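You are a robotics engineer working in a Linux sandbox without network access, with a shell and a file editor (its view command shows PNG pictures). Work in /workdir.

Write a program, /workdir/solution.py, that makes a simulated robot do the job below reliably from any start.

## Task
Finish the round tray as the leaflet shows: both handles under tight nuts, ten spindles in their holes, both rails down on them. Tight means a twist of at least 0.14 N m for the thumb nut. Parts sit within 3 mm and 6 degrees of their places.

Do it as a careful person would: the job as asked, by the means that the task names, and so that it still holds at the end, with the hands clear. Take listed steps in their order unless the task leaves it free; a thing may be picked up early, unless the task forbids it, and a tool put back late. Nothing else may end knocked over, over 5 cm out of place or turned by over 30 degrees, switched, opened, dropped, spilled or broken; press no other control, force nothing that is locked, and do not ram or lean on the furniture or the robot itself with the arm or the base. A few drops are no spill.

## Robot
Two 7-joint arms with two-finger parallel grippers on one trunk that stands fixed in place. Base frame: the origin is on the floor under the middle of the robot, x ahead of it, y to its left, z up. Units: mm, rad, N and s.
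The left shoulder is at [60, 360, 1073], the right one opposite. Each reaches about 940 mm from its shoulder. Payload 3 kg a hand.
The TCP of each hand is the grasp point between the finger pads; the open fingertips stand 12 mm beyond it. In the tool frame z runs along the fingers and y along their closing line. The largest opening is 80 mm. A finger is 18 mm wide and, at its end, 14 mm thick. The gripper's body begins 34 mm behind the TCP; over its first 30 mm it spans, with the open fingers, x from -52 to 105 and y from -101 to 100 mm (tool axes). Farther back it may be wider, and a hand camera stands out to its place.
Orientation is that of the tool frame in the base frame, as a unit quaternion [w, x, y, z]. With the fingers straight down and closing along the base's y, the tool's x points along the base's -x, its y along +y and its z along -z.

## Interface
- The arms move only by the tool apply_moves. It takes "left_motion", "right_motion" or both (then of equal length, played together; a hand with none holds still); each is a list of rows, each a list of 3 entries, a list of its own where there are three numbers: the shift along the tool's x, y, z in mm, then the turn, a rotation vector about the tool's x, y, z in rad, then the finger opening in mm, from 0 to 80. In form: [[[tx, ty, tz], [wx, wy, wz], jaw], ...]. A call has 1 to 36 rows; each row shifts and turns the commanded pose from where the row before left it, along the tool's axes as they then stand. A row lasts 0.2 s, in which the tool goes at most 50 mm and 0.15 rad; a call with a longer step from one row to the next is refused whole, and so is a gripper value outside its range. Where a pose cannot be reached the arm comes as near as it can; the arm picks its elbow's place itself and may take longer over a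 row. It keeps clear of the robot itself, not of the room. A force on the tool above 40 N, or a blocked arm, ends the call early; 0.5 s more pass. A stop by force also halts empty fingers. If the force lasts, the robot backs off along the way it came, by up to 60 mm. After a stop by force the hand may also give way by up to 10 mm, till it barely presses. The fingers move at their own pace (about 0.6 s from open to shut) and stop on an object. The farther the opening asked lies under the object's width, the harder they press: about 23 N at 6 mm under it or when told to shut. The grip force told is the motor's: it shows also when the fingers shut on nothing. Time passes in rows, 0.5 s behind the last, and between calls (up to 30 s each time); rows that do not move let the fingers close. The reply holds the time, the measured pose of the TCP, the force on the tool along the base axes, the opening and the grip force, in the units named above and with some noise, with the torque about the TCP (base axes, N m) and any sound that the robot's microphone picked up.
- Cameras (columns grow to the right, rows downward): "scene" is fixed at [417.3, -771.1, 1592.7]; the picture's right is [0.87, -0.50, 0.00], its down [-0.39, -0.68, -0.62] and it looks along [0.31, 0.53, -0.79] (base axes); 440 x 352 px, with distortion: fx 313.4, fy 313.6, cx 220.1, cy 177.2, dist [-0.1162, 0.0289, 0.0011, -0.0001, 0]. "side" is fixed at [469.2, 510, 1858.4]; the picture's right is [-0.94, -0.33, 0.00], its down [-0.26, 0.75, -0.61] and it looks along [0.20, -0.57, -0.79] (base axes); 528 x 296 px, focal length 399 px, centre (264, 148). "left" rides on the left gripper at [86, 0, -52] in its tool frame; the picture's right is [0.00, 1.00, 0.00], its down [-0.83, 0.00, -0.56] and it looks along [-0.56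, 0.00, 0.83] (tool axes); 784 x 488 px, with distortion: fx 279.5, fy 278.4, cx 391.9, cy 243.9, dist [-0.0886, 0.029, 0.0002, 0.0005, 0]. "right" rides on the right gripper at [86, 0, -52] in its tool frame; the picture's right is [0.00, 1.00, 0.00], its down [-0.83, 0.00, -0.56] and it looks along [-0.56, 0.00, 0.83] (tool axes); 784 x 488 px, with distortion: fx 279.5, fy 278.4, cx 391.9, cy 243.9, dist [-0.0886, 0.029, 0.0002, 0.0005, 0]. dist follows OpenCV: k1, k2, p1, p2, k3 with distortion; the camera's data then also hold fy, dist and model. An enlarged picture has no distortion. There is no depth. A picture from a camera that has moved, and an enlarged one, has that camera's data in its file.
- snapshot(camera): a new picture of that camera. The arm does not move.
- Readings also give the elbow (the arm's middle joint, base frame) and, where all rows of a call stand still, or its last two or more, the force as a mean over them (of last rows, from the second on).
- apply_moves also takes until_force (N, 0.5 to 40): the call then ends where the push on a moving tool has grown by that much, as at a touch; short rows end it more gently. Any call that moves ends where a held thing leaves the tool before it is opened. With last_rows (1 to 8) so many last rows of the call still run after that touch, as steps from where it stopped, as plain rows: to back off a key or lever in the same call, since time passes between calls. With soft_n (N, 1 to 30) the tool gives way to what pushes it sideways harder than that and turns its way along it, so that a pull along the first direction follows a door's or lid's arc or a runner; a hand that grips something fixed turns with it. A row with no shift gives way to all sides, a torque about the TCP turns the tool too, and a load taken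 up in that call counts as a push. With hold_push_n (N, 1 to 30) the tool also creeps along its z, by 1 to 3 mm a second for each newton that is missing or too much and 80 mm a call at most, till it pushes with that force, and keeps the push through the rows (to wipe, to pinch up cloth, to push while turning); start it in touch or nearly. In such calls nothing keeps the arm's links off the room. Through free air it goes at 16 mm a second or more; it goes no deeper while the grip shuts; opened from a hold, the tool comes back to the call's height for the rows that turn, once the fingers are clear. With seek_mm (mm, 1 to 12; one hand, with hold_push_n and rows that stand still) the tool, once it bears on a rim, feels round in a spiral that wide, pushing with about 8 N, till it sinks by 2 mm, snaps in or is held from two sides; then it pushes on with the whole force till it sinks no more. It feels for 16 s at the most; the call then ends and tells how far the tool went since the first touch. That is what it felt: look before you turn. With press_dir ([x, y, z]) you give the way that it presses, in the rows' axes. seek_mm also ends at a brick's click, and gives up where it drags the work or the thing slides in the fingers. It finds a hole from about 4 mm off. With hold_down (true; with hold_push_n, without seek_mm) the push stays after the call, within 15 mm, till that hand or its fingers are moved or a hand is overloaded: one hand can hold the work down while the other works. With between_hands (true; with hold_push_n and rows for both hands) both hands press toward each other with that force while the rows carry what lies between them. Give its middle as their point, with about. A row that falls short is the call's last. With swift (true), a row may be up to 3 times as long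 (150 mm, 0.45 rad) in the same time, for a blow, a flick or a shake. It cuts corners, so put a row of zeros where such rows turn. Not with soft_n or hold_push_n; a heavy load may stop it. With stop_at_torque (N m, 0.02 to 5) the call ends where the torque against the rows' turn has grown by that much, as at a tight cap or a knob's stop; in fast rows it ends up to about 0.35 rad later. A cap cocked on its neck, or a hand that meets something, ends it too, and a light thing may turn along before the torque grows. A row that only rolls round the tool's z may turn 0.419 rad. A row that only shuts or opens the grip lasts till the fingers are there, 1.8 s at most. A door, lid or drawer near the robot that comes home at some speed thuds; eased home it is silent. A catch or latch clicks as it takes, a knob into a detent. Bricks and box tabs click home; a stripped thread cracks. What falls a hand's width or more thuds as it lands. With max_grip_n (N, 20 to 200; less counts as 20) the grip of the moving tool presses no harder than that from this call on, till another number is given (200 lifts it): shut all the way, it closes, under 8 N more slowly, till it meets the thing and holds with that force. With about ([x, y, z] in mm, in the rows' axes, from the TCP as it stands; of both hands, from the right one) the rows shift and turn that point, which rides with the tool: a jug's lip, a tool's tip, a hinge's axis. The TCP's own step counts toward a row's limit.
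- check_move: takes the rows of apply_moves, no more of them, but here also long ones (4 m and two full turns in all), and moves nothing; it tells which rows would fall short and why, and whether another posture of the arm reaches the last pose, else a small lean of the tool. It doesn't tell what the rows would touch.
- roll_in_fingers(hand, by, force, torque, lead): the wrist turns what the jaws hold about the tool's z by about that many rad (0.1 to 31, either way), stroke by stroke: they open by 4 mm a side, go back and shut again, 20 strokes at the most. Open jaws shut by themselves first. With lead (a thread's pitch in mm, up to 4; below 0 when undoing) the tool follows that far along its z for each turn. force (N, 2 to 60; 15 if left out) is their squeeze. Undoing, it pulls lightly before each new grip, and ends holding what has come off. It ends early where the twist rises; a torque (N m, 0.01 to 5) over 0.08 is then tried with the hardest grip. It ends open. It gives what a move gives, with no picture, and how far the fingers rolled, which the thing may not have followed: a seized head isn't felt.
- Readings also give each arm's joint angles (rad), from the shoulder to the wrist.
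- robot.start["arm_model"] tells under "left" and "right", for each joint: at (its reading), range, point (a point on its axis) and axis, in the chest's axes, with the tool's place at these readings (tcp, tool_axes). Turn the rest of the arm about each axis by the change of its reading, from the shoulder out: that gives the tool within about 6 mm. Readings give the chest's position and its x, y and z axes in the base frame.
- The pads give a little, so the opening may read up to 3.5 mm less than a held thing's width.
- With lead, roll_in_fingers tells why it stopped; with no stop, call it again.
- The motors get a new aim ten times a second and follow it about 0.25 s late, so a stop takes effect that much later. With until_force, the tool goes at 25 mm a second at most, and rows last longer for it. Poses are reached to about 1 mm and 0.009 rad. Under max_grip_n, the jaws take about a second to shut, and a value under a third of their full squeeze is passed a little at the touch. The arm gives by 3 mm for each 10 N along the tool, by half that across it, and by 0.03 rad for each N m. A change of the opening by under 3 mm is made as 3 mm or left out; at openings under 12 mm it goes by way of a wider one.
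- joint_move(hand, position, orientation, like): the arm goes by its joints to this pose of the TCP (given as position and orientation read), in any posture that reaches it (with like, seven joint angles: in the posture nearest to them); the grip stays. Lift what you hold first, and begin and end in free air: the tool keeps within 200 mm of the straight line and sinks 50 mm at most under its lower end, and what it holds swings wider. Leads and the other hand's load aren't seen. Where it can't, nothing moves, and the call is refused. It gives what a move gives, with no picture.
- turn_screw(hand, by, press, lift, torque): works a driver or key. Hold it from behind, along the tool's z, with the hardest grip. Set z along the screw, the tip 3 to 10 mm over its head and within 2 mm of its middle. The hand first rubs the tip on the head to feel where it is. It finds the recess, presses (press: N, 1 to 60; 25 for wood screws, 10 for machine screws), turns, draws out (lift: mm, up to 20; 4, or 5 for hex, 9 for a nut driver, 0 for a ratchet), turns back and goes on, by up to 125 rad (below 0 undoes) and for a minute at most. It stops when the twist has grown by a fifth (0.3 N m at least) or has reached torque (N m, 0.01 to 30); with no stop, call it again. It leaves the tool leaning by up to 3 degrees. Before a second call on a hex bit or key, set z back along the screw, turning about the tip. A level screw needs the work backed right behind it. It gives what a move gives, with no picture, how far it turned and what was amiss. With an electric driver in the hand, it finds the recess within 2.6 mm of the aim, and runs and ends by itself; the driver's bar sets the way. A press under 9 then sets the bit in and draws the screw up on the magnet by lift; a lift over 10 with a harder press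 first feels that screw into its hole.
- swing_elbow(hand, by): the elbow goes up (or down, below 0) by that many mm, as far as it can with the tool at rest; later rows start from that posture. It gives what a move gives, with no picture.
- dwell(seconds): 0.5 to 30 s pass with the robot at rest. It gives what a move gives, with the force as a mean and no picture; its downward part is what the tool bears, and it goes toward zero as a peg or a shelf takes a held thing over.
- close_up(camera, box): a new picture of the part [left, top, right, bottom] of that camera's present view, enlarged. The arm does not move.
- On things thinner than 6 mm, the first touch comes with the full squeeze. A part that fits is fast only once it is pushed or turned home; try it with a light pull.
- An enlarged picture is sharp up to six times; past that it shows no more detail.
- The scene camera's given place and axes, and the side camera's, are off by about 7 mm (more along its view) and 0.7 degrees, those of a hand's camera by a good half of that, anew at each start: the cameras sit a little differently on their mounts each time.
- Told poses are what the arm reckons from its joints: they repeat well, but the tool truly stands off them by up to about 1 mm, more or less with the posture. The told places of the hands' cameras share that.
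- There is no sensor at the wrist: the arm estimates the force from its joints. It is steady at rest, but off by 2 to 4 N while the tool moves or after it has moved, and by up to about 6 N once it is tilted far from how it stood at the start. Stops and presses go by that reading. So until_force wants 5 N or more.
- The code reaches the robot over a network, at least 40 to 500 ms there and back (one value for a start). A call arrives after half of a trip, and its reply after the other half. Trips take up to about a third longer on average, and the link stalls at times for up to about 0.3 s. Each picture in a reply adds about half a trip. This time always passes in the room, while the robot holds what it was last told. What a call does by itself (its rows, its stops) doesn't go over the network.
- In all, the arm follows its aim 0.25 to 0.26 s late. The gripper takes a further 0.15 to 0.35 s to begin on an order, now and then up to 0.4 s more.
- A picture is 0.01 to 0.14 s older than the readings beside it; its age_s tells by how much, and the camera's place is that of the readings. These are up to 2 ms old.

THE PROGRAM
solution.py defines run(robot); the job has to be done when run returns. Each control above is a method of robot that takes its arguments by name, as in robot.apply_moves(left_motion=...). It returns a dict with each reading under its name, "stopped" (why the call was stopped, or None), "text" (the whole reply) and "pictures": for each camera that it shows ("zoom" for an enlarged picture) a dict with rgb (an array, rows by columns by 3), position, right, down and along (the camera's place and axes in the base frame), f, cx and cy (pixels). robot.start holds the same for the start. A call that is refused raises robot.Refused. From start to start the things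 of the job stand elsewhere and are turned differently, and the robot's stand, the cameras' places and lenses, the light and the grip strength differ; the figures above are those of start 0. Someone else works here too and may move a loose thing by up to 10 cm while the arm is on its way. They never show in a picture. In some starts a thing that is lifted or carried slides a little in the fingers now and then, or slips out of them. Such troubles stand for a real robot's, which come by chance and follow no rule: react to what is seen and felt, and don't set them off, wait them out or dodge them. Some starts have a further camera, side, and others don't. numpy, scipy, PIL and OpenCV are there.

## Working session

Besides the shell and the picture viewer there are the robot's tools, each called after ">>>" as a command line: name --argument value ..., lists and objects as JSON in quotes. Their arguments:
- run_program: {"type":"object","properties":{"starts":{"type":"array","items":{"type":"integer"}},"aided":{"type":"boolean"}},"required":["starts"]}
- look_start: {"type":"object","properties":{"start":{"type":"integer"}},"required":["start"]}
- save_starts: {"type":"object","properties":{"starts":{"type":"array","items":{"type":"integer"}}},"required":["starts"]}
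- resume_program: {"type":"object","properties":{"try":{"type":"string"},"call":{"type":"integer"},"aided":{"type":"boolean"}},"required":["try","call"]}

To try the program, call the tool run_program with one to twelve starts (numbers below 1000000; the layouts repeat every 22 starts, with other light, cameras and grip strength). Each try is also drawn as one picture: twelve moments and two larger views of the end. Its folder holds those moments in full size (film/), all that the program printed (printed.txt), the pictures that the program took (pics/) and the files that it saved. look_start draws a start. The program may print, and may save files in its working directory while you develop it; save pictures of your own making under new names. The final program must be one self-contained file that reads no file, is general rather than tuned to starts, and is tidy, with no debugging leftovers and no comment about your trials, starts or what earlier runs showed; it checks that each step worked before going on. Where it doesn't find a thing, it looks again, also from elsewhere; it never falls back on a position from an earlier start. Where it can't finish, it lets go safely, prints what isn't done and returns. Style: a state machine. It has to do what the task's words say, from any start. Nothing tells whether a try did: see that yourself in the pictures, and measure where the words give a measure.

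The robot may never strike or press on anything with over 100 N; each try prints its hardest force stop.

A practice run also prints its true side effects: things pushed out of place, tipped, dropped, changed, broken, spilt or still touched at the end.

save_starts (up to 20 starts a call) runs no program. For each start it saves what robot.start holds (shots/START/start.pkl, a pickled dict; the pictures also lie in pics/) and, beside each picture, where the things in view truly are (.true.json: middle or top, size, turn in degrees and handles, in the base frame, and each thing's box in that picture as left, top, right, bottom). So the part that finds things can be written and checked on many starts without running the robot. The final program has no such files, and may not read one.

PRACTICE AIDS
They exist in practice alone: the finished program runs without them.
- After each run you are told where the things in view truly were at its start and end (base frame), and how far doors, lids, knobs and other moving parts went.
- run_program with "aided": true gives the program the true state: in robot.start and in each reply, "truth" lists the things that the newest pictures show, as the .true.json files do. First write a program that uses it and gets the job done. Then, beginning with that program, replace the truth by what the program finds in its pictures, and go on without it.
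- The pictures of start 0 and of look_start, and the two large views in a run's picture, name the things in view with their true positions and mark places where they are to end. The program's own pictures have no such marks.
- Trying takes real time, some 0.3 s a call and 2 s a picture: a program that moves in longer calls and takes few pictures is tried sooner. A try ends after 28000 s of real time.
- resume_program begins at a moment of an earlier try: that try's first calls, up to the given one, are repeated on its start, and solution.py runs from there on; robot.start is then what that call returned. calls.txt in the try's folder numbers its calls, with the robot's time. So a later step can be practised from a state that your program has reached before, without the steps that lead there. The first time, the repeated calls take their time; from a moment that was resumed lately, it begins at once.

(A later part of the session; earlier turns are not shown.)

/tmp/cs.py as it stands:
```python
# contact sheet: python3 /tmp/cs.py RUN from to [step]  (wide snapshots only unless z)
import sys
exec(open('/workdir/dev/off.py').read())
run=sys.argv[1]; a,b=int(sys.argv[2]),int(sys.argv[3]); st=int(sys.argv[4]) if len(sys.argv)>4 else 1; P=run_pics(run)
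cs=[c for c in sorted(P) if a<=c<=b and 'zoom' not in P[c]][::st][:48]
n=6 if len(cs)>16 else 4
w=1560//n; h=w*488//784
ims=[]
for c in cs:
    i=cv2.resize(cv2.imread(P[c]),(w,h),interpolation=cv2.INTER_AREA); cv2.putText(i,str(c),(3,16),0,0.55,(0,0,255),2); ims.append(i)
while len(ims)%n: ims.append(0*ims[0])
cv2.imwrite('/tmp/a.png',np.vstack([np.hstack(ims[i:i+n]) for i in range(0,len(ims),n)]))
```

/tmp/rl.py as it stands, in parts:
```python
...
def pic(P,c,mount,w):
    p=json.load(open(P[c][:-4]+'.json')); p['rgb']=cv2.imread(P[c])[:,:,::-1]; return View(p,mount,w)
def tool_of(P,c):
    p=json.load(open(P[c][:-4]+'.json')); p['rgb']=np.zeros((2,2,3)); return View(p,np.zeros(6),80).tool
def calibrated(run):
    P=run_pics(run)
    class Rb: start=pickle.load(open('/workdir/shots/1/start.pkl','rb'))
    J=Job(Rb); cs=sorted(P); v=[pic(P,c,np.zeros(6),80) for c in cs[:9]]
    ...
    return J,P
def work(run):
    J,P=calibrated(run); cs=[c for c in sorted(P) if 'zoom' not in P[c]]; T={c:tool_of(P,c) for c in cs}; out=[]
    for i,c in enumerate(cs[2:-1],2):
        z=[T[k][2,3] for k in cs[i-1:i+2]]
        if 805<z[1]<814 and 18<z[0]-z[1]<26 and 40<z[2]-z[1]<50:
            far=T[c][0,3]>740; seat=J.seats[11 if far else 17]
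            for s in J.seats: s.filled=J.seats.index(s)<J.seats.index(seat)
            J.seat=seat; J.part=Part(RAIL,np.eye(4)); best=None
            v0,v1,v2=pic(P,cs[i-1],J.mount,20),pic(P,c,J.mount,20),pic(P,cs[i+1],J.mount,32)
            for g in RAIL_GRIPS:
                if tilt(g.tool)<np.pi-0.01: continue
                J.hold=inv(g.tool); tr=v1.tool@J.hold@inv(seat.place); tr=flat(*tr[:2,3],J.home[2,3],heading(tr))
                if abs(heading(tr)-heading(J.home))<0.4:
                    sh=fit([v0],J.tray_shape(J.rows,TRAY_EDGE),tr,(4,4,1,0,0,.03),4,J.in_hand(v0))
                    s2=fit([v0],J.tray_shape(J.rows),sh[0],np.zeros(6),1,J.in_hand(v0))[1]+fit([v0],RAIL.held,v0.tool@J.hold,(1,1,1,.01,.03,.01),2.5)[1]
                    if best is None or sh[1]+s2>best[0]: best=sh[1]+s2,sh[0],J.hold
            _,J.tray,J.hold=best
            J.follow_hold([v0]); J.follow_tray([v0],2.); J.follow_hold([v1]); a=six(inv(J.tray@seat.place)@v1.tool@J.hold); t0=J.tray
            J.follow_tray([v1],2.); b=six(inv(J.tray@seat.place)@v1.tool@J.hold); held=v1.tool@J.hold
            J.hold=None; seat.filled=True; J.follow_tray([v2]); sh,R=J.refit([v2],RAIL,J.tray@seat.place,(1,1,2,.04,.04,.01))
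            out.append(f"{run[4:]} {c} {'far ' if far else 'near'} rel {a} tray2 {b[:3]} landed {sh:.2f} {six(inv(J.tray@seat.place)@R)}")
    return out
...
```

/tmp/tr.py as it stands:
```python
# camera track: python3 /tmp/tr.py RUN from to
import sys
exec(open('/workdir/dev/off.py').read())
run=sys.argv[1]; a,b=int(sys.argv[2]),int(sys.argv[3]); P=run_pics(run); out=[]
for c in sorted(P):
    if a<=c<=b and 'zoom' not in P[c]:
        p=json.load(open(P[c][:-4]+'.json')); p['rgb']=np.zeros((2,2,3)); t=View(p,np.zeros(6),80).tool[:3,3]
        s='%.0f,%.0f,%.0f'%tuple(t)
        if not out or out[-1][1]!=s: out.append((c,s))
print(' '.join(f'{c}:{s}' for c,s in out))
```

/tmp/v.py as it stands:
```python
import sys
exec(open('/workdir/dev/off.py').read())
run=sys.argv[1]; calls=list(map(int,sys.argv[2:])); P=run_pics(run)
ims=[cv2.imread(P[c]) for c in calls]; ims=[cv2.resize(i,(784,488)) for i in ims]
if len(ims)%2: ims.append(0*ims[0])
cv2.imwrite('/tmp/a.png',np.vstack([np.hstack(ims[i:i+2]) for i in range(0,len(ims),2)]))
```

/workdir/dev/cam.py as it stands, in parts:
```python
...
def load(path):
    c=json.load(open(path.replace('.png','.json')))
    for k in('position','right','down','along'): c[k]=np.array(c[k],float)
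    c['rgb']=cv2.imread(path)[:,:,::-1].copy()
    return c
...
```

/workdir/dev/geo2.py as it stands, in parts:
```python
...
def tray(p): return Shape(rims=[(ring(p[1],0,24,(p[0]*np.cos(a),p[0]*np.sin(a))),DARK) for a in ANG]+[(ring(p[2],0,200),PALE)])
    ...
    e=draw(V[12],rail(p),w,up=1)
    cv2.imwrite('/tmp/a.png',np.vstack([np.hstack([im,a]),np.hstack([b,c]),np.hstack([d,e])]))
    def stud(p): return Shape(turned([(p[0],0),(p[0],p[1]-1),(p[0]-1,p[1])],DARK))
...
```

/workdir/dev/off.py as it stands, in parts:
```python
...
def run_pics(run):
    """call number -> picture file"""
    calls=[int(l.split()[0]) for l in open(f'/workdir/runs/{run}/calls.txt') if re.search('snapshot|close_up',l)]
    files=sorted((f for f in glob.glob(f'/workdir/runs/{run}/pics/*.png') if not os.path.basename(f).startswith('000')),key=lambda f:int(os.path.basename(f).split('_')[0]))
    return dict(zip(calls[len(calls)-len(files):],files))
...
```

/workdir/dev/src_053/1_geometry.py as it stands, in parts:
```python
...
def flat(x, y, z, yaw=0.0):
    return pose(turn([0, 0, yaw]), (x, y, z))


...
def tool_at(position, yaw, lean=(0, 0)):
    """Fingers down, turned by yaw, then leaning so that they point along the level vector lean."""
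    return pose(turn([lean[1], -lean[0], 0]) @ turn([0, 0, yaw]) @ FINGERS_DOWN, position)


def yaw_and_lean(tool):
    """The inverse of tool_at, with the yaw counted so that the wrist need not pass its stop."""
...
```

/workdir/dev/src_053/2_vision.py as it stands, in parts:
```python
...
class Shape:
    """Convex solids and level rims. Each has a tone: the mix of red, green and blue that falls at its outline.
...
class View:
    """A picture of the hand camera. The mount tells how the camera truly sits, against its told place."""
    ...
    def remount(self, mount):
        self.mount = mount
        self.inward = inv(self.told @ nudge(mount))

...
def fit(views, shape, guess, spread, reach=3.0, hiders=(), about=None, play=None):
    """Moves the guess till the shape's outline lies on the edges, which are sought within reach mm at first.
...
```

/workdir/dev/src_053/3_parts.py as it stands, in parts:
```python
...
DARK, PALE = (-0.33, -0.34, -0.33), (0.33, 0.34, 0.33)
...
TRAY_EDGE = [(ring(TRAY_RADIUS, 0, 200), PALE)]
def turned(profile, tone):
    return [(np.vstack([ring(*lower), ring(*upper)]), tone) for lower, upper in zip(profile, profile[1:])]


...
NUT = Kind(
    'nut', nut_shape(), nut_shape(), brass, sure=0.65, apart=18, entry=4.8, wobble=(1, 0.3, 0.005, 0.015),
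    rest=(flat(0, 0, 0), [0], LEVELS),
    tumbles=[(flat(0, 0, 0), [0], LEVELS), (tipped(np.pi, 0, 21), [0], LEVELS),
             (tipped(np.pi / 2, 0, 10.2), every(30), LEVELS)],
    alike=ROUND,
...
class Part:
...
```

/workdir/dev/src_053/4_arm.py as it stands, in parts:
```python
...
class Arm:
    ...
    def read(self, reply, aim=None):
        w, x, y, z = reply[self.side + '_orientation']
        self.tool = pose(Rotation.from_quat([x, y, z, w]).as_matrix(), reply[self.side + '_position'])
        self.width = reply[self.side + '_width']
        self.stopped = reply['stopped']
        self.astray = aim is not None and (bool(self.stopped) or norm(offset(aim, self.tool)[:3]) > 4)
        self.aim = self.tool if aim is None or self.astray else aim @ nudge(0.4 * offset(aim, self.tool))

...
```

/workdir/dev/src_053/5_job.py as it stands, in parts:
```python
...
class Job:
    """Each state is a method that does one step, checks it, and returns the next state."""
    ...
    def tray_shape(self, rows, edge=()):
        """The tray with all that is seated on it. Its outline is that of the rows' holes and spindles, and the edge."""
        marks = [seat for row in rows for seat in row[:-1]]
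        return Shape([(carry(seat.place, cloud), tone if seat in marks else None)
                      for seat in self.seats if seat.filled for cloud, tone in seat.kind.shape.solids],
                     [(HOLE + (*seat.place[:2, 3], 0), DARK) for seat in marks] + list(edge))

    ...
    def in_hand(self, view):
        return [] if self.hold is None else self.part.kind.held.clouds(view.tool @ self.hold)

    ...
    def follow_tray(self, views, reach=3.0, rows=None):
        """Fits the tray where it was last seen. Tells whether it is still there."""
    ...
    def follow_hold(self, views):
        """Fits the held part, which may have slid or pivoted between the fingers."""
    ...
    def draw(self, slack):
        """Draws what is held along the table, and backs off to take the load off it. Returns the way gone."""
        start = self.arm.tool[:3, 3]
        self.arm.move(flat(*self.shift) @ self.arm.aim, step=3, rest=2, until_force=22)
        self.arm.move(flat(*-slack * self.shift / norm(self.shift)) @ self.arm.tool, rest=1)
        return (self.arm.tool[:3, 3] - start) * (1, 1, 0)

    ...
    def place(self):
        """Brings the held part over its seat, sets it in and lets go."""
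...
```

```bash
cd /workdir; cat > /tmp/pads2.py <<'E'
src=open('/tmp/rl.py').read(); exec(src[:src.index('def work')])
D={o[0]:o for o in pickle.load(open('/tmp/pads.pkl','rb'))}; C=pickle.load(open('/tmp/padC.pkl','rb'))
def pads(w): return Shape([((C+(0,w/2-40,0))*(1,s,1),DARK) for s in (1,-1)])
for run,cs in (('053_start69',[(7,80),(15,80),(29,80),(37,26),(39,26),(42,80),(65,80),(85,26),(108,26),(131,31),(133,31),(143,19.3),(144,19.3),(317,80)]),('053_start67',[(7,80),(15,80),(37,26),(39,26),(83,31),(85,31)])):
    P=run_pics(run)
    for c,w in cs:
        if c not in P: continue
        v=pic(P,c,D[run][1],w); v.fingers=[]
        _,sh=fit([v],pads(w),v.tool,np.zeros(6),4,play=(3,3,3,0,0,0)); print(run,c,w,'%.2f'%sh,(v.mount-D[run][1])[:3],v.focal,v.centre)
E
python3 /tmp/pads2.py
```

```text
053_start69 7 80 0.89 [-0.12 -1.41  1.69] [279.5 278.4] [391.9 243.9]
053_start69 15 80 0.80 [-0.11 -1.43  1.66] [279.5 278.4] [391.9 243.9]
053_start69 29 80 0.90 [-0.12 -1.43  1.66] [279.5 278.4] [391.9 243.9]
053_start69 37 26 0.73 [-0.01 -1.55  1.41] [279.5 278.4] [391.9 243.9]
053_start69 39 26 0.68 [-0.01 -1.51  1.46] [279.5 278.4] [391.9 243.9]
053_start69 42 80 0.90 [-0.07 -1.61  1.27] [279.5 278.4] [391.9 243.9]
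053_start69 65 80 0.69 [-0.14 -1.48  1.63] [279.5 278.4] [391.9 243.9]
053_start69 85 26 0.77 [ 0.   -1.71  1.1 ] [279.5 278.4] [391.9 243.9]
053_start69 108 26 0.82 [ 0.03 -1.9   0.62] [279.5 278.4] [391.9 243.9]
053_start69 131 31 0.86 [-0.07 -1.86  0.79] [279.5 278.4] [391.9 243.9]
053_start69 133 31 0.86 [-0.13 -1.83  0.9 ] [279.5 278.4] [391.9 243.9]
053_start69 143 19.3 0.61 [ 0.06 -1.94  0.27] [279.5 278.4] [391.9 243.9]
053_start69 144 19.3 0.78 [-0.08 -1.87  0.59] [766.9 766.9] [435.  -19.7]
053_start69 317 80 0.74 [-0.17 -1.51  1.65] [279.5 278.4] [391.9 243.9]
053_start67 7 80 0.90 [-0.4   0.64  0.15] [279.5 278.4] [391.9 243.9]
053_start67 15 80 0.88 [-0.43  0.63  0.15] [279.5 278.4] [391.9 243.9]
053_start67 37 26 0.77 [-0.37  0.78  0.51] [279.5 278.4] [391.9 243.9]
053_start67 39 26 0.76 [-0.36  0.77  0.5 ] [279.5 278.4] [391.9 243.9]
```

```bash
cd /workdir; cat > /tmp/f69c.py <<'E'
src=open('/tmp/rl.py').read(); exec(src[:src.index('def work')])
J,P=calibrated('053_start69')
for s in J.seats[:2]: s.filled=True
J.seat=J.seats[2]; J.part=Part(NUT,np.eye(4)); J.hold=inv(tool_at((0,0,17),0))
v=pic(P,143,J.mount,19.3); J.follow_tray([v],4.); J.follow_tray([v],2.); print(J.tray[:3,3])
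im=draw(v,[(J.tray_shape(J.rows,TRAY_EDGE),J.tray)],3)
v=pic(P,9,J.mount,80); im2=draw(v,[(J.tray_shape(J.rows,TRAY_EDGE),J.home)],2)
cv2.imwrite('/tmp/a.png',im[:,:1500]); cv2.imwrite('/tmp/b.png',im2)
E
python3 /tmp/f69c.py
```

```text
[ 771.41 -266.15  759.12]
```

View /tmp/a.png

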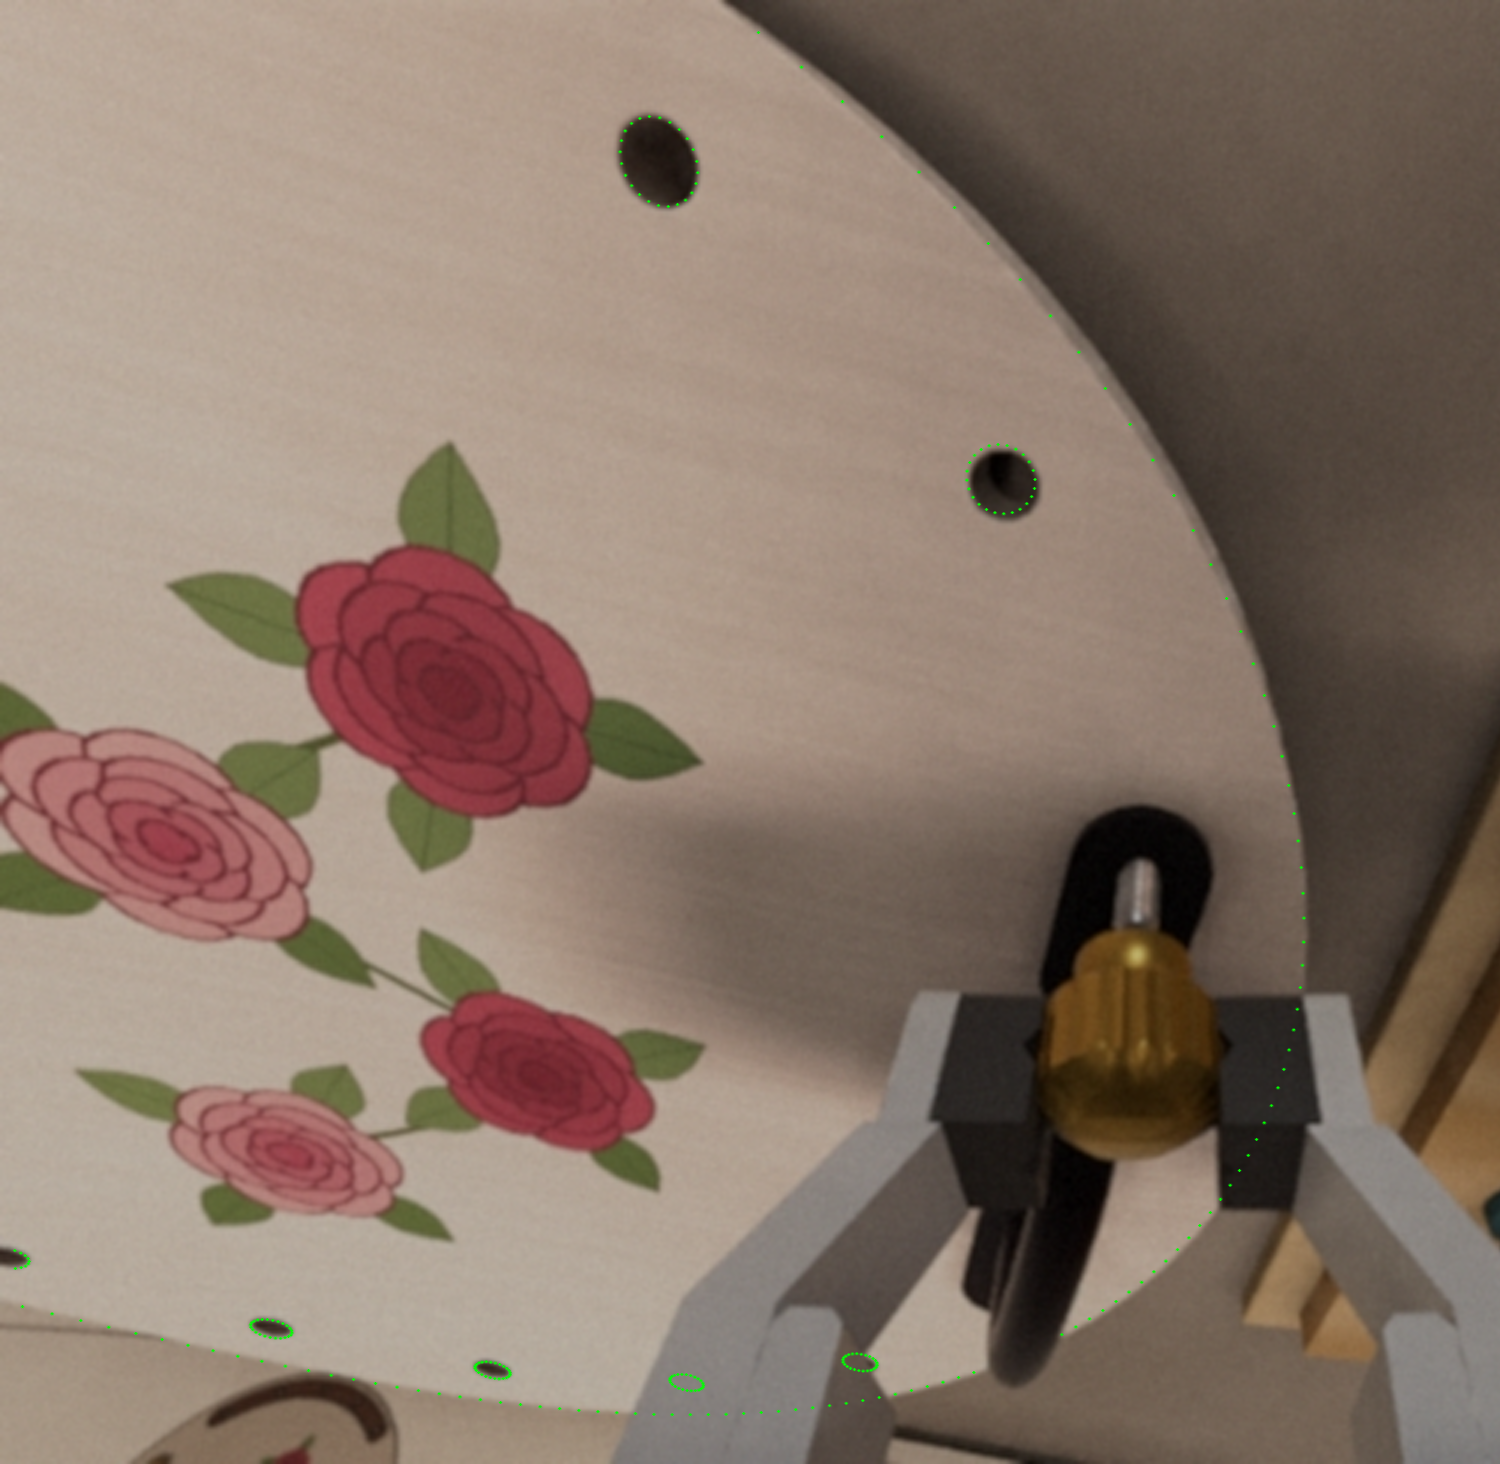

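```bash
cd /workdir; cat > /tmp/pads3.py <<'E'
src=open('/tmp/rl.py').read(); exec(src[:src.index('def work')])
from copy import copy
D={o[0]:o for o in pickle.load(open('/tmp/pads.pkl','rb'))}
PAD=np.array([(8.4,49.7,9.8),(6.4,39.7,11.2),(-4.6,40,11.5),(-8.1,39.7,9.7),(-8.1,39.6,-5.9),(-8.1,48,-6.1),(8.9,49.4,-4.9)])
PADS=Shape([(PAD*(1,s,1),DARK) for s in (1,-1)])
class Rb: start=pickle.load(open('/workdir/shots/1/start.pkl','rb'))
def work(run):
    P=run_pics(run); cs=sorted(P)[2:9]; J=Job(Rb); out=[]; ret={}
    for n in (7,4):
        views=[pic(P,c,D[run][1],80) for c in cs[:n]]; found=D[run][2]
        m=copy(views[0]); m.rgb=np.median([x.rgb for x in views],axis=0).astype(np.float32); m.fingers=[]
        tr=[]
        for it in range(4):
            m.remount(views[0].mount); _,sh=fit([m],PADS,m.tool,np.zeros(6),5 if it==0 else 2,play=(3,3,3,0,0,0))
            for v in views: v.remount(m.mount)
            found,share=fit(views,J.tray_shape(J.rows,TRAY_EDGE),found,(3,3,3,0,0,.01),3,play=(0,0,0,.01,.01,.01)); tr.append(np.degrees(views[0].mount[3]-D[run][1][3]))
        d=views[0].mount-D[run][1]; ret[n]=views[0].mount,found
        out.append(f"n{n} {sh:.2f} {share:.2f} {d[:3]} {np.degrees(d[3:])} z {found[2,3]:.1f} {np.array(tr)}")
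    print(run[4:],'%.1f'%D[run][2][2,3],' | '.join(out),flush=True)
    return run,ret
from multiprocessing import Pool
with Pool(2) as p: pickle.dump(dict(p.map(work,list(D))),open('/tmp/pads3.pkl','wb'))
E
time python3 /tmp/pads3.py
```

```text
start55 759.5 n7 0.91 1.00 [-0.46  0.02  0.08] [ 0.01  0.09 -0.02] z 759.4 [0.01 0.01 0.01 0.01] | n4 0.91 1.00 [-0.83  0.06  0.08] [ 0.03  0.27 -0.31] z 759.2 [0.02 0.03 0.03 0.03]
start58 759.8 n7 0.92 1.00 [-0.12 -0.11  0.34] [ 0.01  0.03 -0.01] z 759.4 [0.01 0.01 0.01 0.01] | n4 0.92 1.00 [-0.3  -0.07  0.32] [ 0.03  0.11 -0.15] z 759.3 [0.02 0.02 0.03 0.03]
start56 759.7 n7 0.85 0.98 [-0.05  0.35 -0.06] [ 0.05  0.01 -0.  ] z 759.8 [0.04 0.05 0.05 0.05] | n4 0.64 0.96 [1.53 0.25 0.13] [ 0.04 -0.68  1.06] z 759.6 [0.03 0.04 0.05 0.04]
start59 759.5 n7 0.91 1.00 [-0.22  0.28 -0.19] [ 0.03  0.04 -0.01] z 759.8 [0.03 0.03 0.03 0.03] | n4 0.94 1.00 [-0.52  0.27 -0.2 ] [ 0.03  0.18 -0.25] z 759.8 [0.02 0.03 0.03 0.03]
start57 759.8 n7 0.88 0.96 [ 0.08 -0.03 -0.1 ] [-0.01 -0.02  0.  ] z 759.9 [-0.01 -0.01 -0.01 -0.01] | n4 0.72 0.96 [1.03 0.36 0.06] [ 0.05 -0.46  0.77] z 759.9 [-0.01 -0.    0.02  0.05]
start60 759.1 n7 0.90 0.99 [-0.76 -1.45  0.22] [-0.23  0.15 -0.04] z 758.7 [-0.18 -0.22 -0.23 -0.23] | n4 0.76 1.00 [ 0.17 -1.54  0.23] [-0.2  -0.24  0.54] z 758.4 [-0.15 -0.18 -0.19 -0.2 ]
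start61 760.1 n7 0.85 0.97 [-0.   -0.07  0.02] [-0.01 -0.    0.  ] z 760.0 [-0.01 -0.01 -0.01 -0.01] | n4 0.86 0.95 [0.83 0.06 0.13] [ 0.01 -0.37  0.62] z 760.1 [-0.02 -0.02 -0.01  0.01]
start64 759.4 n7 0.90 1.00 [-0.12 -0.08 -0.09] [-0.02  0.02 -0.01] z 759.5 [-0.02 -0.02 -0.02 -0.02] | n4 0.84 0.99 [ 0.56 -0.12 -0.08] [-0.02 -0.27  0.48] z 759.4 [-0.02 -0.02 -0.02 -0.02]
start62 759.3 n7 0.90 1.00 [-0.46  0.23 -0.19] [ 0.02  0.09 -0.03] z 759.6 [0.02 0.02 0.02 0.02] | n4 0.86 1.00 [ 0.18  0.25 -0.09] [ 0.03 -0.17  0.36] z 759.4 [0.01 0.02 0.02 0.03]
start65 759.7 n7 0.89 0.99 [-0.53 -0.15  0.17] [-0.01  0.1  -0.02] z 759.5 [-0.01 -0.01 -0.01 -0.01] | n4 0.89 0.99 [-0.44 -0.16  0.16] [-0.    0.08  0.  ] z 759.4 [-0. -0. -0. -0.]
start63 760.1 n7 0.91 0.99 [ 0.15  0.83 -0.25] [ 0.12 -0.03  0.02] z 760.5 [0.1  0.12 0.12 0.12] | n4 0.92 0.98 [-0.08  0.77 -0.21] [ 0.07  0.07 -0.09] z 760.7 [0.06 0.07 0.07 0.07]
start66 759.5 n7 0.92 1.00 [ 0.11  0.2  -0.13] [ 0.02 -0.02  0.01] z 759.7 [0.02 0.02 0.02 0.02] | n4 0.79 1.00 [-0.64  0.4  -0.12] [ 0.05  0.3  -0.52] z 759.8 [0.02 0.02 0.03 0.05]
start67 759.2 n7 0.92 1.00 [-0.75  0.47 -0.21] [ 0.06  0.16 -0.04] z 759.5 [0.05 0.06 0.06 0.06] | n4 0.84 1.00 [-1.41  0.59 -0.14] [ 0.08  0.47 -0.62] z 759.6 [0.04 0.05 0.06 0.08]
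start70 760.1 n7 0.91 1.00 [-0.07  0.24  0.1 ] [ 0.05  0.01 -0.01] z 760.0 [0.04 0.05 0.05 0.05] | n4 0.91 1.00 [0.23 0.22 0.09] [ 0.05 -0.1   0.18] z 760.0 [0.04 0.04 0.05 0.05]
start68 760.9 n7 0.92 0.99 [ 0.1  -0.19  0.36] [ 0.   -0.01 -0.01] z 760.6 [0. 0. 0. 0.] | n4 0.91 1.00 [-0.35 -0.15  0.36] [ 0.02  0.19 -0.31] z 760.5 [0.01 0.01 0.01 0.02]
start71 759.6 n7 0.90 1.00 [-0.89 -0.07  0.15] [ 0.    0.18 -0.04] z 759.4 [0. 0. 0. 0.] | n4 0.91 1.00 [-0.85 -0.05  0.15] [ 0.02  0.18 -0.1 ] z 759.4 [0.01 0.02 0.02 0.02]
start69 760.9 n7 0.86 0.88 [-0.35 -1.94  1.56] [-0.19  0.08 -0.16] z 759.4 [-0.17 -0.19 -0.19 -0.19] | n4 0.88 0.93 [ 0.15 -1.93  1.47] [-0.13 -0.11  0.24] z 758.5 [-0.1  -0.12 -0.13 -0.13]
start72 759.2 n7 0.89 1.00 [-0.32  0.18  0.17] [ 0.04  0.06 -0.01] z 759.1 [0.04 0.04 0.04 0.04] | n4 0.91 1.00 [-0.88  0.22  0.21] [ 0.06  0.33 -0.47] z 759.0 [0.05 0.06 0.06 0.06]
start73 759.6 n7 0.90 1.00 [-0.74  0.08  0.16] [ 0.03  0.14 -0.04] z 759.4 [0.02 0.03 0.03 0.03] | n4 0.90 1.00 [-0.63  0.1   0.16] [ 0.03  0.12 -0.03] z 759.3 [0.03 0.03 0.03 0.03]
start76 758.8 n7 0.85 0.97 [-0.89 -0.14 -0.06] [-0.03  0.17 -0.05] z 758.9 [-0.03 -0.03 -0.03 -0.03] | n4 0.69 0.97 [ 0.27 -0.29  0.11] [-0.03 -0.29  0.63] z 758.4 [-0.03 -0.02 -0.01 -0.03]
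start74 759.4 n7 0.88 1.00 [-0.48 -0.04 -0.23] [-0.02  0.09 -0.03] z 759.6 [-0.02 -0.02 -0.02 -0.02] | n4 0.74 0.99 [ 0.64  0.28 -0.12] [ 0.03 -0.4   0.75] z 759.6 [-0.02 -0.02  0.    0.03]
start77 759.9 n7 0.89 0.99 [-0.28 -0.62  0.39] [-0.07  0.06 -0.02] z 759.4 [-0.05 -0.07 -0.07 -0.07] | n4 0.86 0.99 [ 0.16 -0.57  0.37] [-0.05 -0.13  0.29] z 759.3 [-0.05 -0.06 -0.06 -0.05]
start75 760.2 n7 0.92 1.00 [-0.92 -0.19  0.36] [-0.    0.19 -0.06] z 759.8 [-0.01 -0.01 -0.   -0.  ] | n4 0.91 1.00 [-1.3  -0.05  0.42] [ 0.02  0.41 -0.45] z 759.7 [0.   0.   0.01 0.02]
start78 759.7 n7 0.89 1.00 [ 0.24  0.71 -0.35] [ 0.09 -0.04 -0.01] z 760.1 [0.07 0.09 0.09 0.09] | n4 0.90 0.99 [ 0.32  0.68 -0.31] [ 0.07 -0.07  0.07] z 760.3 [0.06 0.07 0.07 0.07]
real	0m24.609s
user	0m46.246s
sys	0m1.261s
```

```bash
cd /workdir; cat > /tmp/f69d.py <<'E'
src=open('/tmp/rl.py').read(); exec(src[:src.index('def work')])
D={o[0]:o for o in pickle.load(open('/tmp/pads.pkl','rb'))}; N=pickle.load(open('/tmp/pads3.pkl','rb'))
class Rb: start=pickle.load(open('/workdir/shots/1/start.pkl','rb'))
STUD=Shape(turned([(3,3.5),(3,13.5)],PALE)+turned([(3,13.5),(2.0,14.5)],PALE))
def work(run):
    P=run_pics(run); out=[]; ims=[]
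    for name,(mount,tray) in (('old',D[run][1:3]),('new',N[run][7])):
        J=Job(Rb); J.mount,J.tray,J.home=mount,tray,tray
        for q in J.seats[:2]: q.filled=True
        J.seat=J.seats[2]; J.part=Part(NUT,np.eye(4))
        zs=[c for c in sorted(P)[:60] if 'zoom' in P[c] and c-1 in P and 798<tool_of(P,c)[2,3]<807 and norm((tool_of(P,c)-J.tray@J.seat.place)[:2,3])<15]
        if not zs: return
        c=zs[0]-1; vs=[pic(P,c,J.mount,19.3),pic(P,c+1,J.mount,19.3)]
        J.hold=inv(tool_at((0,0,17),yaw_and_lean(vs[0].tool)[0]))
        J.follow_hold(vs); J.follow_hold(vs); J.follow_tray(vs[:1],4.); J.follow_tray(vs[:1],2.)
        nut=vs[0].tool@J.hold; sh=fit(vs,NUT.held,nut,np.zeros(6),1)[1]
        stud=J.tray@flat(*J.seat.place[:2,3],0)
        st,s2=fit(vs[1:],STUD,stud,(1.5,1.5,0,0,0,0),2.0,J.in_hand(vs[0]))
        out.append(f"{name} hold {J.hold[:3,3]} {sh:.2f} dz {J.tray[2,3]-J.home[2,3]:5.2f} stud {(st-stud)[:2,3]} {s2:.2f} nut-stud {(nut-st)[:2,3]}")
        ims.append(draw(vs[1],[(NUT.held,nut),(STUD,st)],1)[:,250:534])
    print(run[4:],' | '.join(out),flush=True)
    return run,ims[1]
from multiprocessing import Pool
with Pool(2) as p: R=dict(r for r in p.map(work,list(D)) if r)
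ims=[R[k] for k in R if k[-2:] in ('60','63','67','68','69','70','71','76','77','78')]
cv2.imwrite('/tmp/a.png',np.vstack([np.hstack(ims[:5]),np.hstack(ims[5:10])]))
E
time python3 /tmp/f69d.py
```

```text
start55 old hold [-0.63  0.27 16.93] 0.91 dz  0.37 stud [-0.47  0.14] 1.00 nut-stud [ 0.96 -0.08] | new hold [-0.62 -0.05 16.97] 0.89 dz  0.11 stud [-0.26  0.19] 1.00 nut-stud [ 0.66 -0.19]
start58 old hold [-1.18  0.1  16.7 ] 0.90 dz  0.33 stud [-0.56  0.03] 0.92 nut-stud [0.24 0.11] | new hold [-0.85 -0.06 16.84] 0.83 dz  0.22 stud [-0.49  0.06] 0.92 nut-stud [-0.2  -0.13]
start56 old hold [-1.45  0.16 16.49] 0.77 dz  0.12 stud [-0.5 -0.2] 0.95 nut-stud [2.1  1.82] | new hold [-1.96  0.06 16.44] 0.74 dz  0.04 stud [-0.38 -0.13] 0.95 nut-stud [2.31 1.82]
start59 old hold [ 0.01  0.12 16.88] 0.93 dz  0.05 stud [-0.38  0.05] 0.95 nut-stud [1.   0.43] | new hold [-0.32  0.03 16.76] 0.94 dz -0.08 stud [-0.21  0.12] 0.92 nut-stud [1.07 0.49]
start57 old hold [ 0.21 -0.42 17.18] 0.71 dz  0.38 stud [-0.73 -0.02] 1.00 nut-stud [ 0.24 -1.3 ] | new hold [ 0.17 -0.35 17.15] 0.71 dz  0.41 stud [-0.78 -0.02] 1.00 nut-stud [ 0.36 -1.25]
start60 old hold [-2.47  0.9  16.44] 0.79 dz  0.20 stud [-0.46  0.06] 1.00 nut-stud [-0.37  0.74] | new hold [-1.07  0.34 16.75] 0.88 dz  0.12 stud [-0.57 -0.1 ] 1.00 nut-stud [-0.93  0.45]
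start64 old hold [ 0.39  0.14 16.81] 0.92 dz  0.26 stud [-0.49 -0.01] 0.95 nut-stud [0.2  0.53] | new hold [ 0.37  0.08 16.82] 0.91 dz  0.25 stud [-0.49 -0.02] 0.95 nut-stud [0.29 0.57]
start61 old hold [-1.41  0.01 16.55] 0.81 dz  0.25 stud [-0.62  0.02] 0.92 nut-stud [0.47 0.19] | new hold [-1.31 -0.01 16.55] 0.82 dz  0.26 stud [-0.65  0.01] 0.94 nut-stud [0.43 0.17]
start62 old hold [-1.38  0.33 16.71] 0.94 dz  0.38 stud [-0.62  0.01] 1.00 nut-stud [0.9  0.82] | new hold [-1.74  0.1  16.63] 0.95 dz  0.16 stud [-0.41  0.09] 1.00 nut-stud [0.99 0.87]
start65 old hold [-1.53  0.35 16.76] 0.91 dz  0.15 stud [-0.26  0.14] 1.00 nut-stud [ 0.31 -0.86] | new hold [-1.23 -0.08 16.81] 0.87 dz -0.10 stud [-0.07  0.2 ] 1.00 nut-stud [-0.14 -1.13]
start63 old hold [-0.55  0.13 16.63] 0.85 dz  0.58 stud [-1.07 -0.24] 0.97 nut-stud [ 1.33 -0.3 ] | new hold [-1.63  0.26 16.46] 0.80 dz  0.47 stud [-0.7  -0.04] 0.92 nut-stud [ 1.78 -0.12]
start66 old hold [-0.98  0.01 16.79] 0.94 dz -0.40 stud [0.   0.19] 0.91 nut-stud [-0.67 -0.71] | new hold [-1.21  0.1  16.71] 0.94 dz -0.37 stud [-0.   0.2] 0.91 nut-stud [-0.52 -0.62]
start67 old hold [ 0.83  0.26 17.03] 0.87 dz  0.96 stud [-1.03 -0.11] 1.00 nut-stud [0.07 0.23] | new hold [ 0.17 -0.1  16.93] 0.90 dz  0.50 stud [-0.54  0.08] 0.98 nut-stud [0.05 0.27]
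start70 old hold [-1.89  0.18 16.49] 0.86 dz  0.10 stud [-0.32  0.16] 0.97 nut-stud [-0.06 -0.04] | new hold [-2.02  0.13 16.48] 0.86 dz -0.03 stud [-0.17  0.21] 0.95 nut-stud [-0.26 -0.1 ]
start68 old hold [ 1.   -0.13 17.22] 0.82 dz -0.41 stud [-0.15  0.23] 0.94 nut-stud [-1.07 -0.29] | new hold [ 1.45 -0.17 17.31] 0.77 dz -0.40 stud [-0.22  0.21] 0.97 nut-stud [-1.47 -0.5 ]
start71 old hold [-2.04  0.51 16.47] 0.78 dz  0.86 stud [-1.15 -0.15] 0.94 nut-stud [ 1.41 -0.1 ] | new hold [-1.96 -0.06 16.59] 0.79 dz  0.45 stud [-0.79 -0.  ] 0.92 nut-stud [ 0.99 -0.28]
start69 old hold [-0.45  0.13 16.84] 0.73 dz -1.80 stud [0.86 0.78] 0.98 nut-stud [-2.7   0.05] | new hold [ 2.54 -0.13 17.57] 0.85 dz -1.82 stud [0.04 0.23] 1.00 nut-stud [-4.73 -0.56]
start72 old hold [ 0.39  0.09 16.98] 0.89 dz  0.23 stud [-0.54  0.1 ] 0.95 nut-stud [0.51 0.4 ] | new hold [ 0.34 -0.14 17.01] 0.88 dz -0.02 stud [-0.31  0.17] 0.95 nut-stud [0.14 0.29]
start73 old hold [-0.64  0.43 16.6 ] 0.80 dz  0.74 stud [-1.23 -0.16] 0.95 nut-stud [ 1.5 -0.4] | new hold [-0.58 -0.   16.65] 0.88 dz  0.39 stud [-0.84 -0.02] 0.94 nut-stud [ 1.   -0.52]
start76 old hold [-1.6   0.66 16.53] 0.76 dz -0.39 stud [-0.22  0.09] 0.98 nut-stud [0.76 0.31] | new hold [-1.52  0.25 16.55] 0.78 dz -0.75 stud [0.08 0.2 ] 0.95 nut-stud [0.42 0.3 ]
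start74 old hold [-1.06  0.24 16.91] 0.89 dz  0.24 stud [-0.4   0.07] 1.00 nut-stud [-0.01 -0.94] | new hold [-1.16 -0.02 16.83] 0.92 dz  0.10 stud [-0.27  0.07] 1.00 nut-stud [ 0.06 -0.9 ]
start77 old hold [-2.31  0.25 16.52] 0.77 dz -0.38 stud [-0.12  0.25] 0.92 nut-stud [-0.63 -0.05] | new hold [-1.18  0.14 16.61] 0.83 dz -0.36 stud [-0.19  0.2 ] 0.94 nut-stud [-1.49 -0.2 ]
start75 old hold [-0.49  0.47 16.9 ] 0.86 dz  0.30 stud [-0.72 -0.04] 1.00 nut-stud [ 1.99 -0.41] | new hold [-0.15 -0.19 17.08] 0.79 dz -0.15 stud [-0.36  0.06] 1.00 nut-stud [ 1.31 -0.77]
start78 old hold [-0.56  0.02 16.71] 0.84 dz  0.52 stud [-0.62 -0.13] 1.00 nut-stud [-0.15  0.25] | new hold [-1.54  0.19 16.48] 0.74 dz  0.52 stud [-0.49 -0.03] 1.00 nut-stud [0.42 0.48]
real	0m8.001s
user	0m14.285s
sys	0m0.332s
```

View /tmp/a.png

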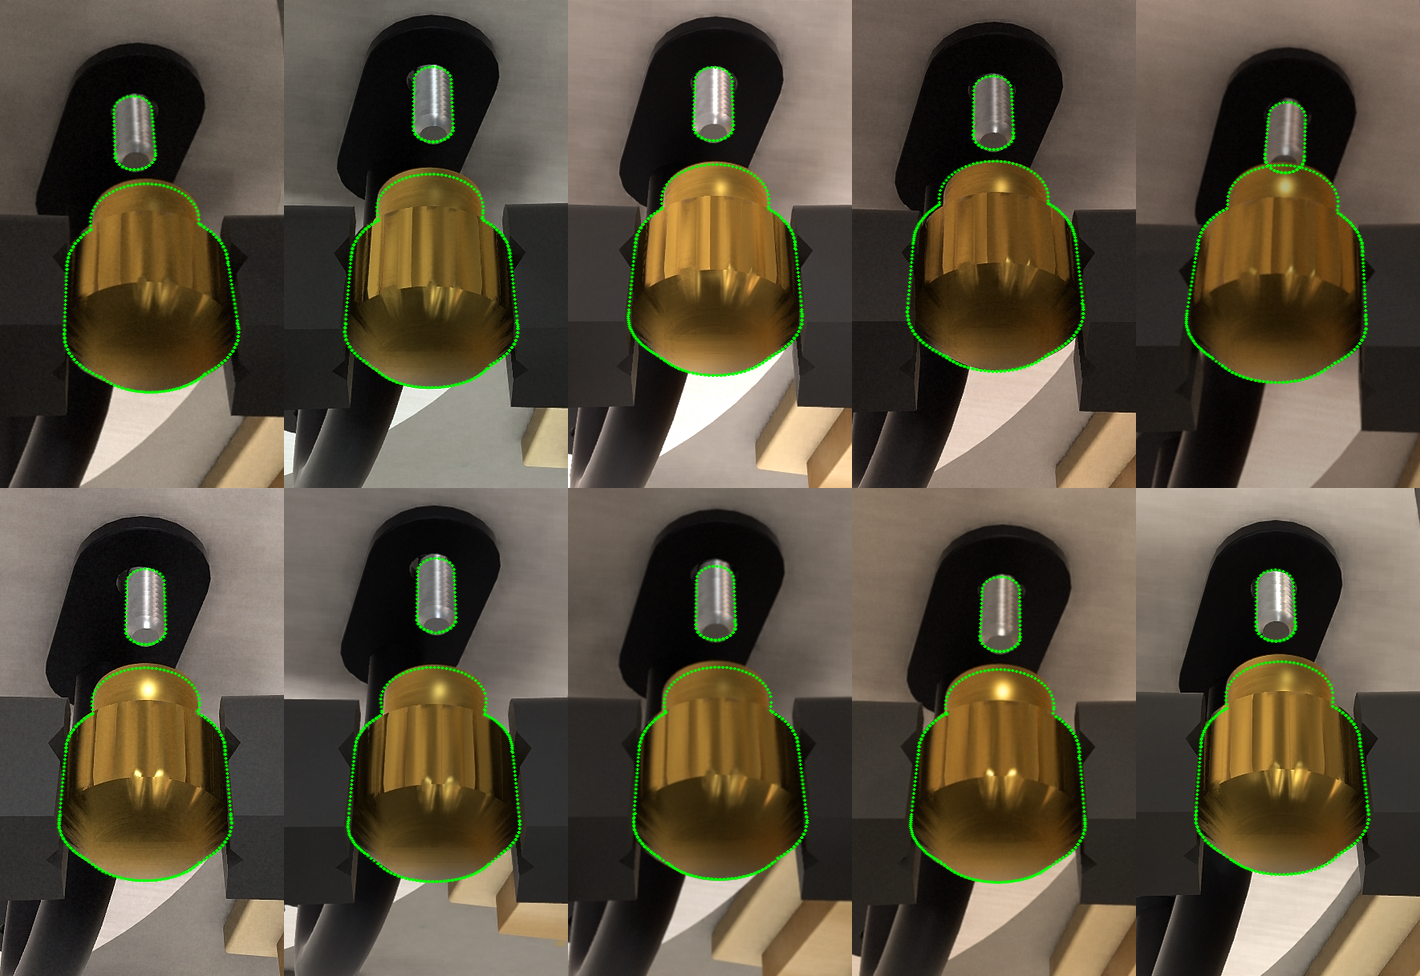

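```bash
cd /workdir; cat > /tmp/nc.py <<'E'
src=open('/tmp/rl.py').read(); exec(src[:src.index('def work')])
for run in sorted(os.path.basename(d) for r in ('051','053') for d in glob.glob(f'/workdir/runs/{r}_*')):
    P=run_pics(run); out=[]
    for c in sorted(P):
        if 'zoom' in P[c]:
            t=json.load(open(P[c][:-4]+'.json')); t['rgb']=np.zeros((2,2,3)); T=View(t,np.zeros(6),80).tool
            if T[2,3]<795 and abs(abs(T[1,3]+263)-122)<22 and T[0,3]<760 and T[0,3]>660 and c<480: out.append(f"{c}:{T[2,3]:.0f}")
    print(run[4:],' '.join(out[:30]))
E
python3 /tmp/nc.py
```

```text
start55 101:786 201:786 316:790 325:786 419:786
start56 101:785 198:785 374:787 468:785
start57 101:787 195:786 311:786 405:786
start58 122:786 252:786 368:786 462:785
start59 102:786 196:785 312:785 432:787
start60 113:789 122:784 269:790 278:785 394:790 402:790 411:785
start61 101:786 195:791 204:786 319:790 328:786 422:791 431:786
start62 101:786 195:788 311:787 405:786
start63 101:786 195:787 310:786 404:790 412:790 420:791 428:791 437:786
start64 101:785 195:786 311:785 405:789 413:790 422:785
start65 101:791 110:786 204:791 213:786 329:786 423:791 432:786
start66 100:790 109:786 206:790 215:785 330:786 424:785
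start67 121:786 218:787 464:786
start68 134:788 228:792 237:787 353:787 447:787
start69 156:791 164:791 172:791 181:791 190:791 198:791 210:791 219:791 228:791 236:791 245:791 254:791 267:791 275:791 283:791 291:791 299:791 308:791 394:792 403:792 411:792 420:792 428:792 436:792 449:792 457:792 466:792 475:792
start70 101:786 195:786 310:787 404:786
start71 101:786 195:786 311:786 405:787
start72 101:786 198:786 314:786 408:786
start73 101:785 196:786 340:786 434:785
start74 103:791 112:786 214:791 223:786
start75 101:786 198:787 317:787 411:787
start76 121:784 257:785 373:784
start77 101:790 110:790 119:785 216:791 225:791 234:785 350:785 444:786
start78 101:791 110:786 204:786 319:788 413:791 421:791 430:785
```

```bash
cd /workdir; cat runs/053_start76/printed.txt; python3 /tmp/tr.py 053_start76 605 1400
```

```text
Not done: near spindle 5, near rail.
606:693,44,948 610:694,44,949 612:692,43,949 615:763,105,868 617:763,104,799 627:702,65,948 629:703,66,948 631:702,65,948 635:680,97,948 644:680,97,949 647:764,38,866 649:763,38,798 656:821,-286,860 659:821,-286,811 664:822,-286,788 670:821,-286,833 673:708,102,868 675:708,102,799 682:826,-237,862 685:827,-236,811 690:826,-237,788 696:827,-237,832 699:763,-27,866 701:763,-27,799 708:814,-189,864 711:814,-188,811 716:814,-188,788 722:814,-188,832 725:652,102,866 727:652,103,799 734:786,-147,863 737:787,-146,811 742:786,-147,788 748:786,-146,833 751:780,-478,867 753:781,-478,774 760:826,-262,838 762:826,-261,833 766:826,-262,811 771:826,-261,856 774:673,-126,867 776:674,-126,816 787:757,-248,948 789:757,-248,949 791:757,-247,948 793:756,-247,949 796:708,-28,865 798:709,-27,799 805:636,-152,855 808:636,-151,811 813:636,-151,788 819:636,-151,832 822:598,102,866 824:598,103,799 831:611,-194,864 834:611,-193,812 839:610,-193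,788 845:610,-194,833 848:654,-27,866 850:653,-26,799 860:653,-27,949 862:653,-26,949 864:653,-27,949 868:654,-27,865 870:653,-28,799 877:600,-242,862 880:601,-243,812 885:600,-243,788 891:600,-243,834 894:709,38,870 896:709,38,799 905:606,-293,864 908:607,-292,812 913:607,-293,788 919:607,-293,833 922:697,23,948 924:697,24,948 926:698,23,948 928:697,23,948 930:680,97,949 933:681,97,948 939:680,97,948 942:747,-557,950 944:748,-557,948 948:747,-557,949 950:767,-257,950 952:768,-258,949 954:768,-257,949 956:767,-257,950 958:767,-107,949 960:768,-107,949 964:768,-107,948 966:768,-407,949 974:707,-757,949 978:708,-757,949 982:628,143,949 984:628,143,948 986:628,143,949 988:628,143,948 990:747,-126,866 992:746,-127,815 1004:649,-311,949 1008:648,-312,949 1010:648,-311,949 1012:698,23,949 1016:698,24,950 1018:698,23,949 1020:747,-557,948 1022:748,-557,948 1026:747,-557,948 1028:768,-257,950 1030:768,-258,950 1032:768,-257,950 1036:767,-107,949 1038:768,-107,950 1042:768,-107,949 1044:767,-407,950 1046:768,-408,949 1048:767,-407,949 1052:707,-757,950 1054:708,-757,950 1056:708,-757,949 1058:708,-757,950 1060:628,143,948 1062:628,143,949 1068:654,-433,866 1070:655,-434,815 1082:757,-311,949 1084:757,-312,950 1090:698,23,948 1092:698,23,949 1096:697,23,949 1098:748,-557,947 1102:748,-557,948 1106:768,-257,950 1108:768,-258,950 1110:768,-257,949 1112:768,-257,950 1114:767,-107,949 1116:768,-107,948 1118:768,-107,949 1120:767,-107,949 1122:768,-407,949 1124:767,-407,949 1126:768,-407,948 1130:708,-757,949 1136:707,-757,949 1138:628,143,950 1140:629,143,950 1142:628,142,950 1144:628,143,949
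```

```bash
cd /workdir; python3 /tmp/cs.py 053_start76 617 646; cp /tmp/a.png /tmp/b.png; python3 /tmp/v.py 053_start76 922 924 926 928 930 931 933 934 2>&1 | tail -1; grep -n -E "^(62[0-9]|63[0-9]|64[0-6]|92[0-9]|93[0-9]|94[01]) " runs/053_start76/calls.txt | grep -v apply | cut -d: -f2 | tr '\n' ';'
```

```text
627 1279.4 s snapshot;629 1283.5 s snapshot;631 1287.5 s snapshot;633 1291.6 s snapshot;635 1299.1 s snapshot;636 1299.3 s close_up;638 1303.3 s snapshot;639 1303.6 s close_up;641 1307.6 s snapshot;642 1307.8 s close_up;644 1311.9 s snapshot;645 1312.1 s close_up;922 1761.3 s snapshot;924 1765.3 s snapshot;926 1769.4 s snapshot;928 1773.4 s snapshot;930 1781.3 s snapshot;931 1781.6 s close_up;933 1785.6 s snapshot;934 1785.8 s close_up;936 1789.9 s snapshot;937 1790.1 s close_up;939 1794.2 s snapshot;940 1794.4 s close_up;
```

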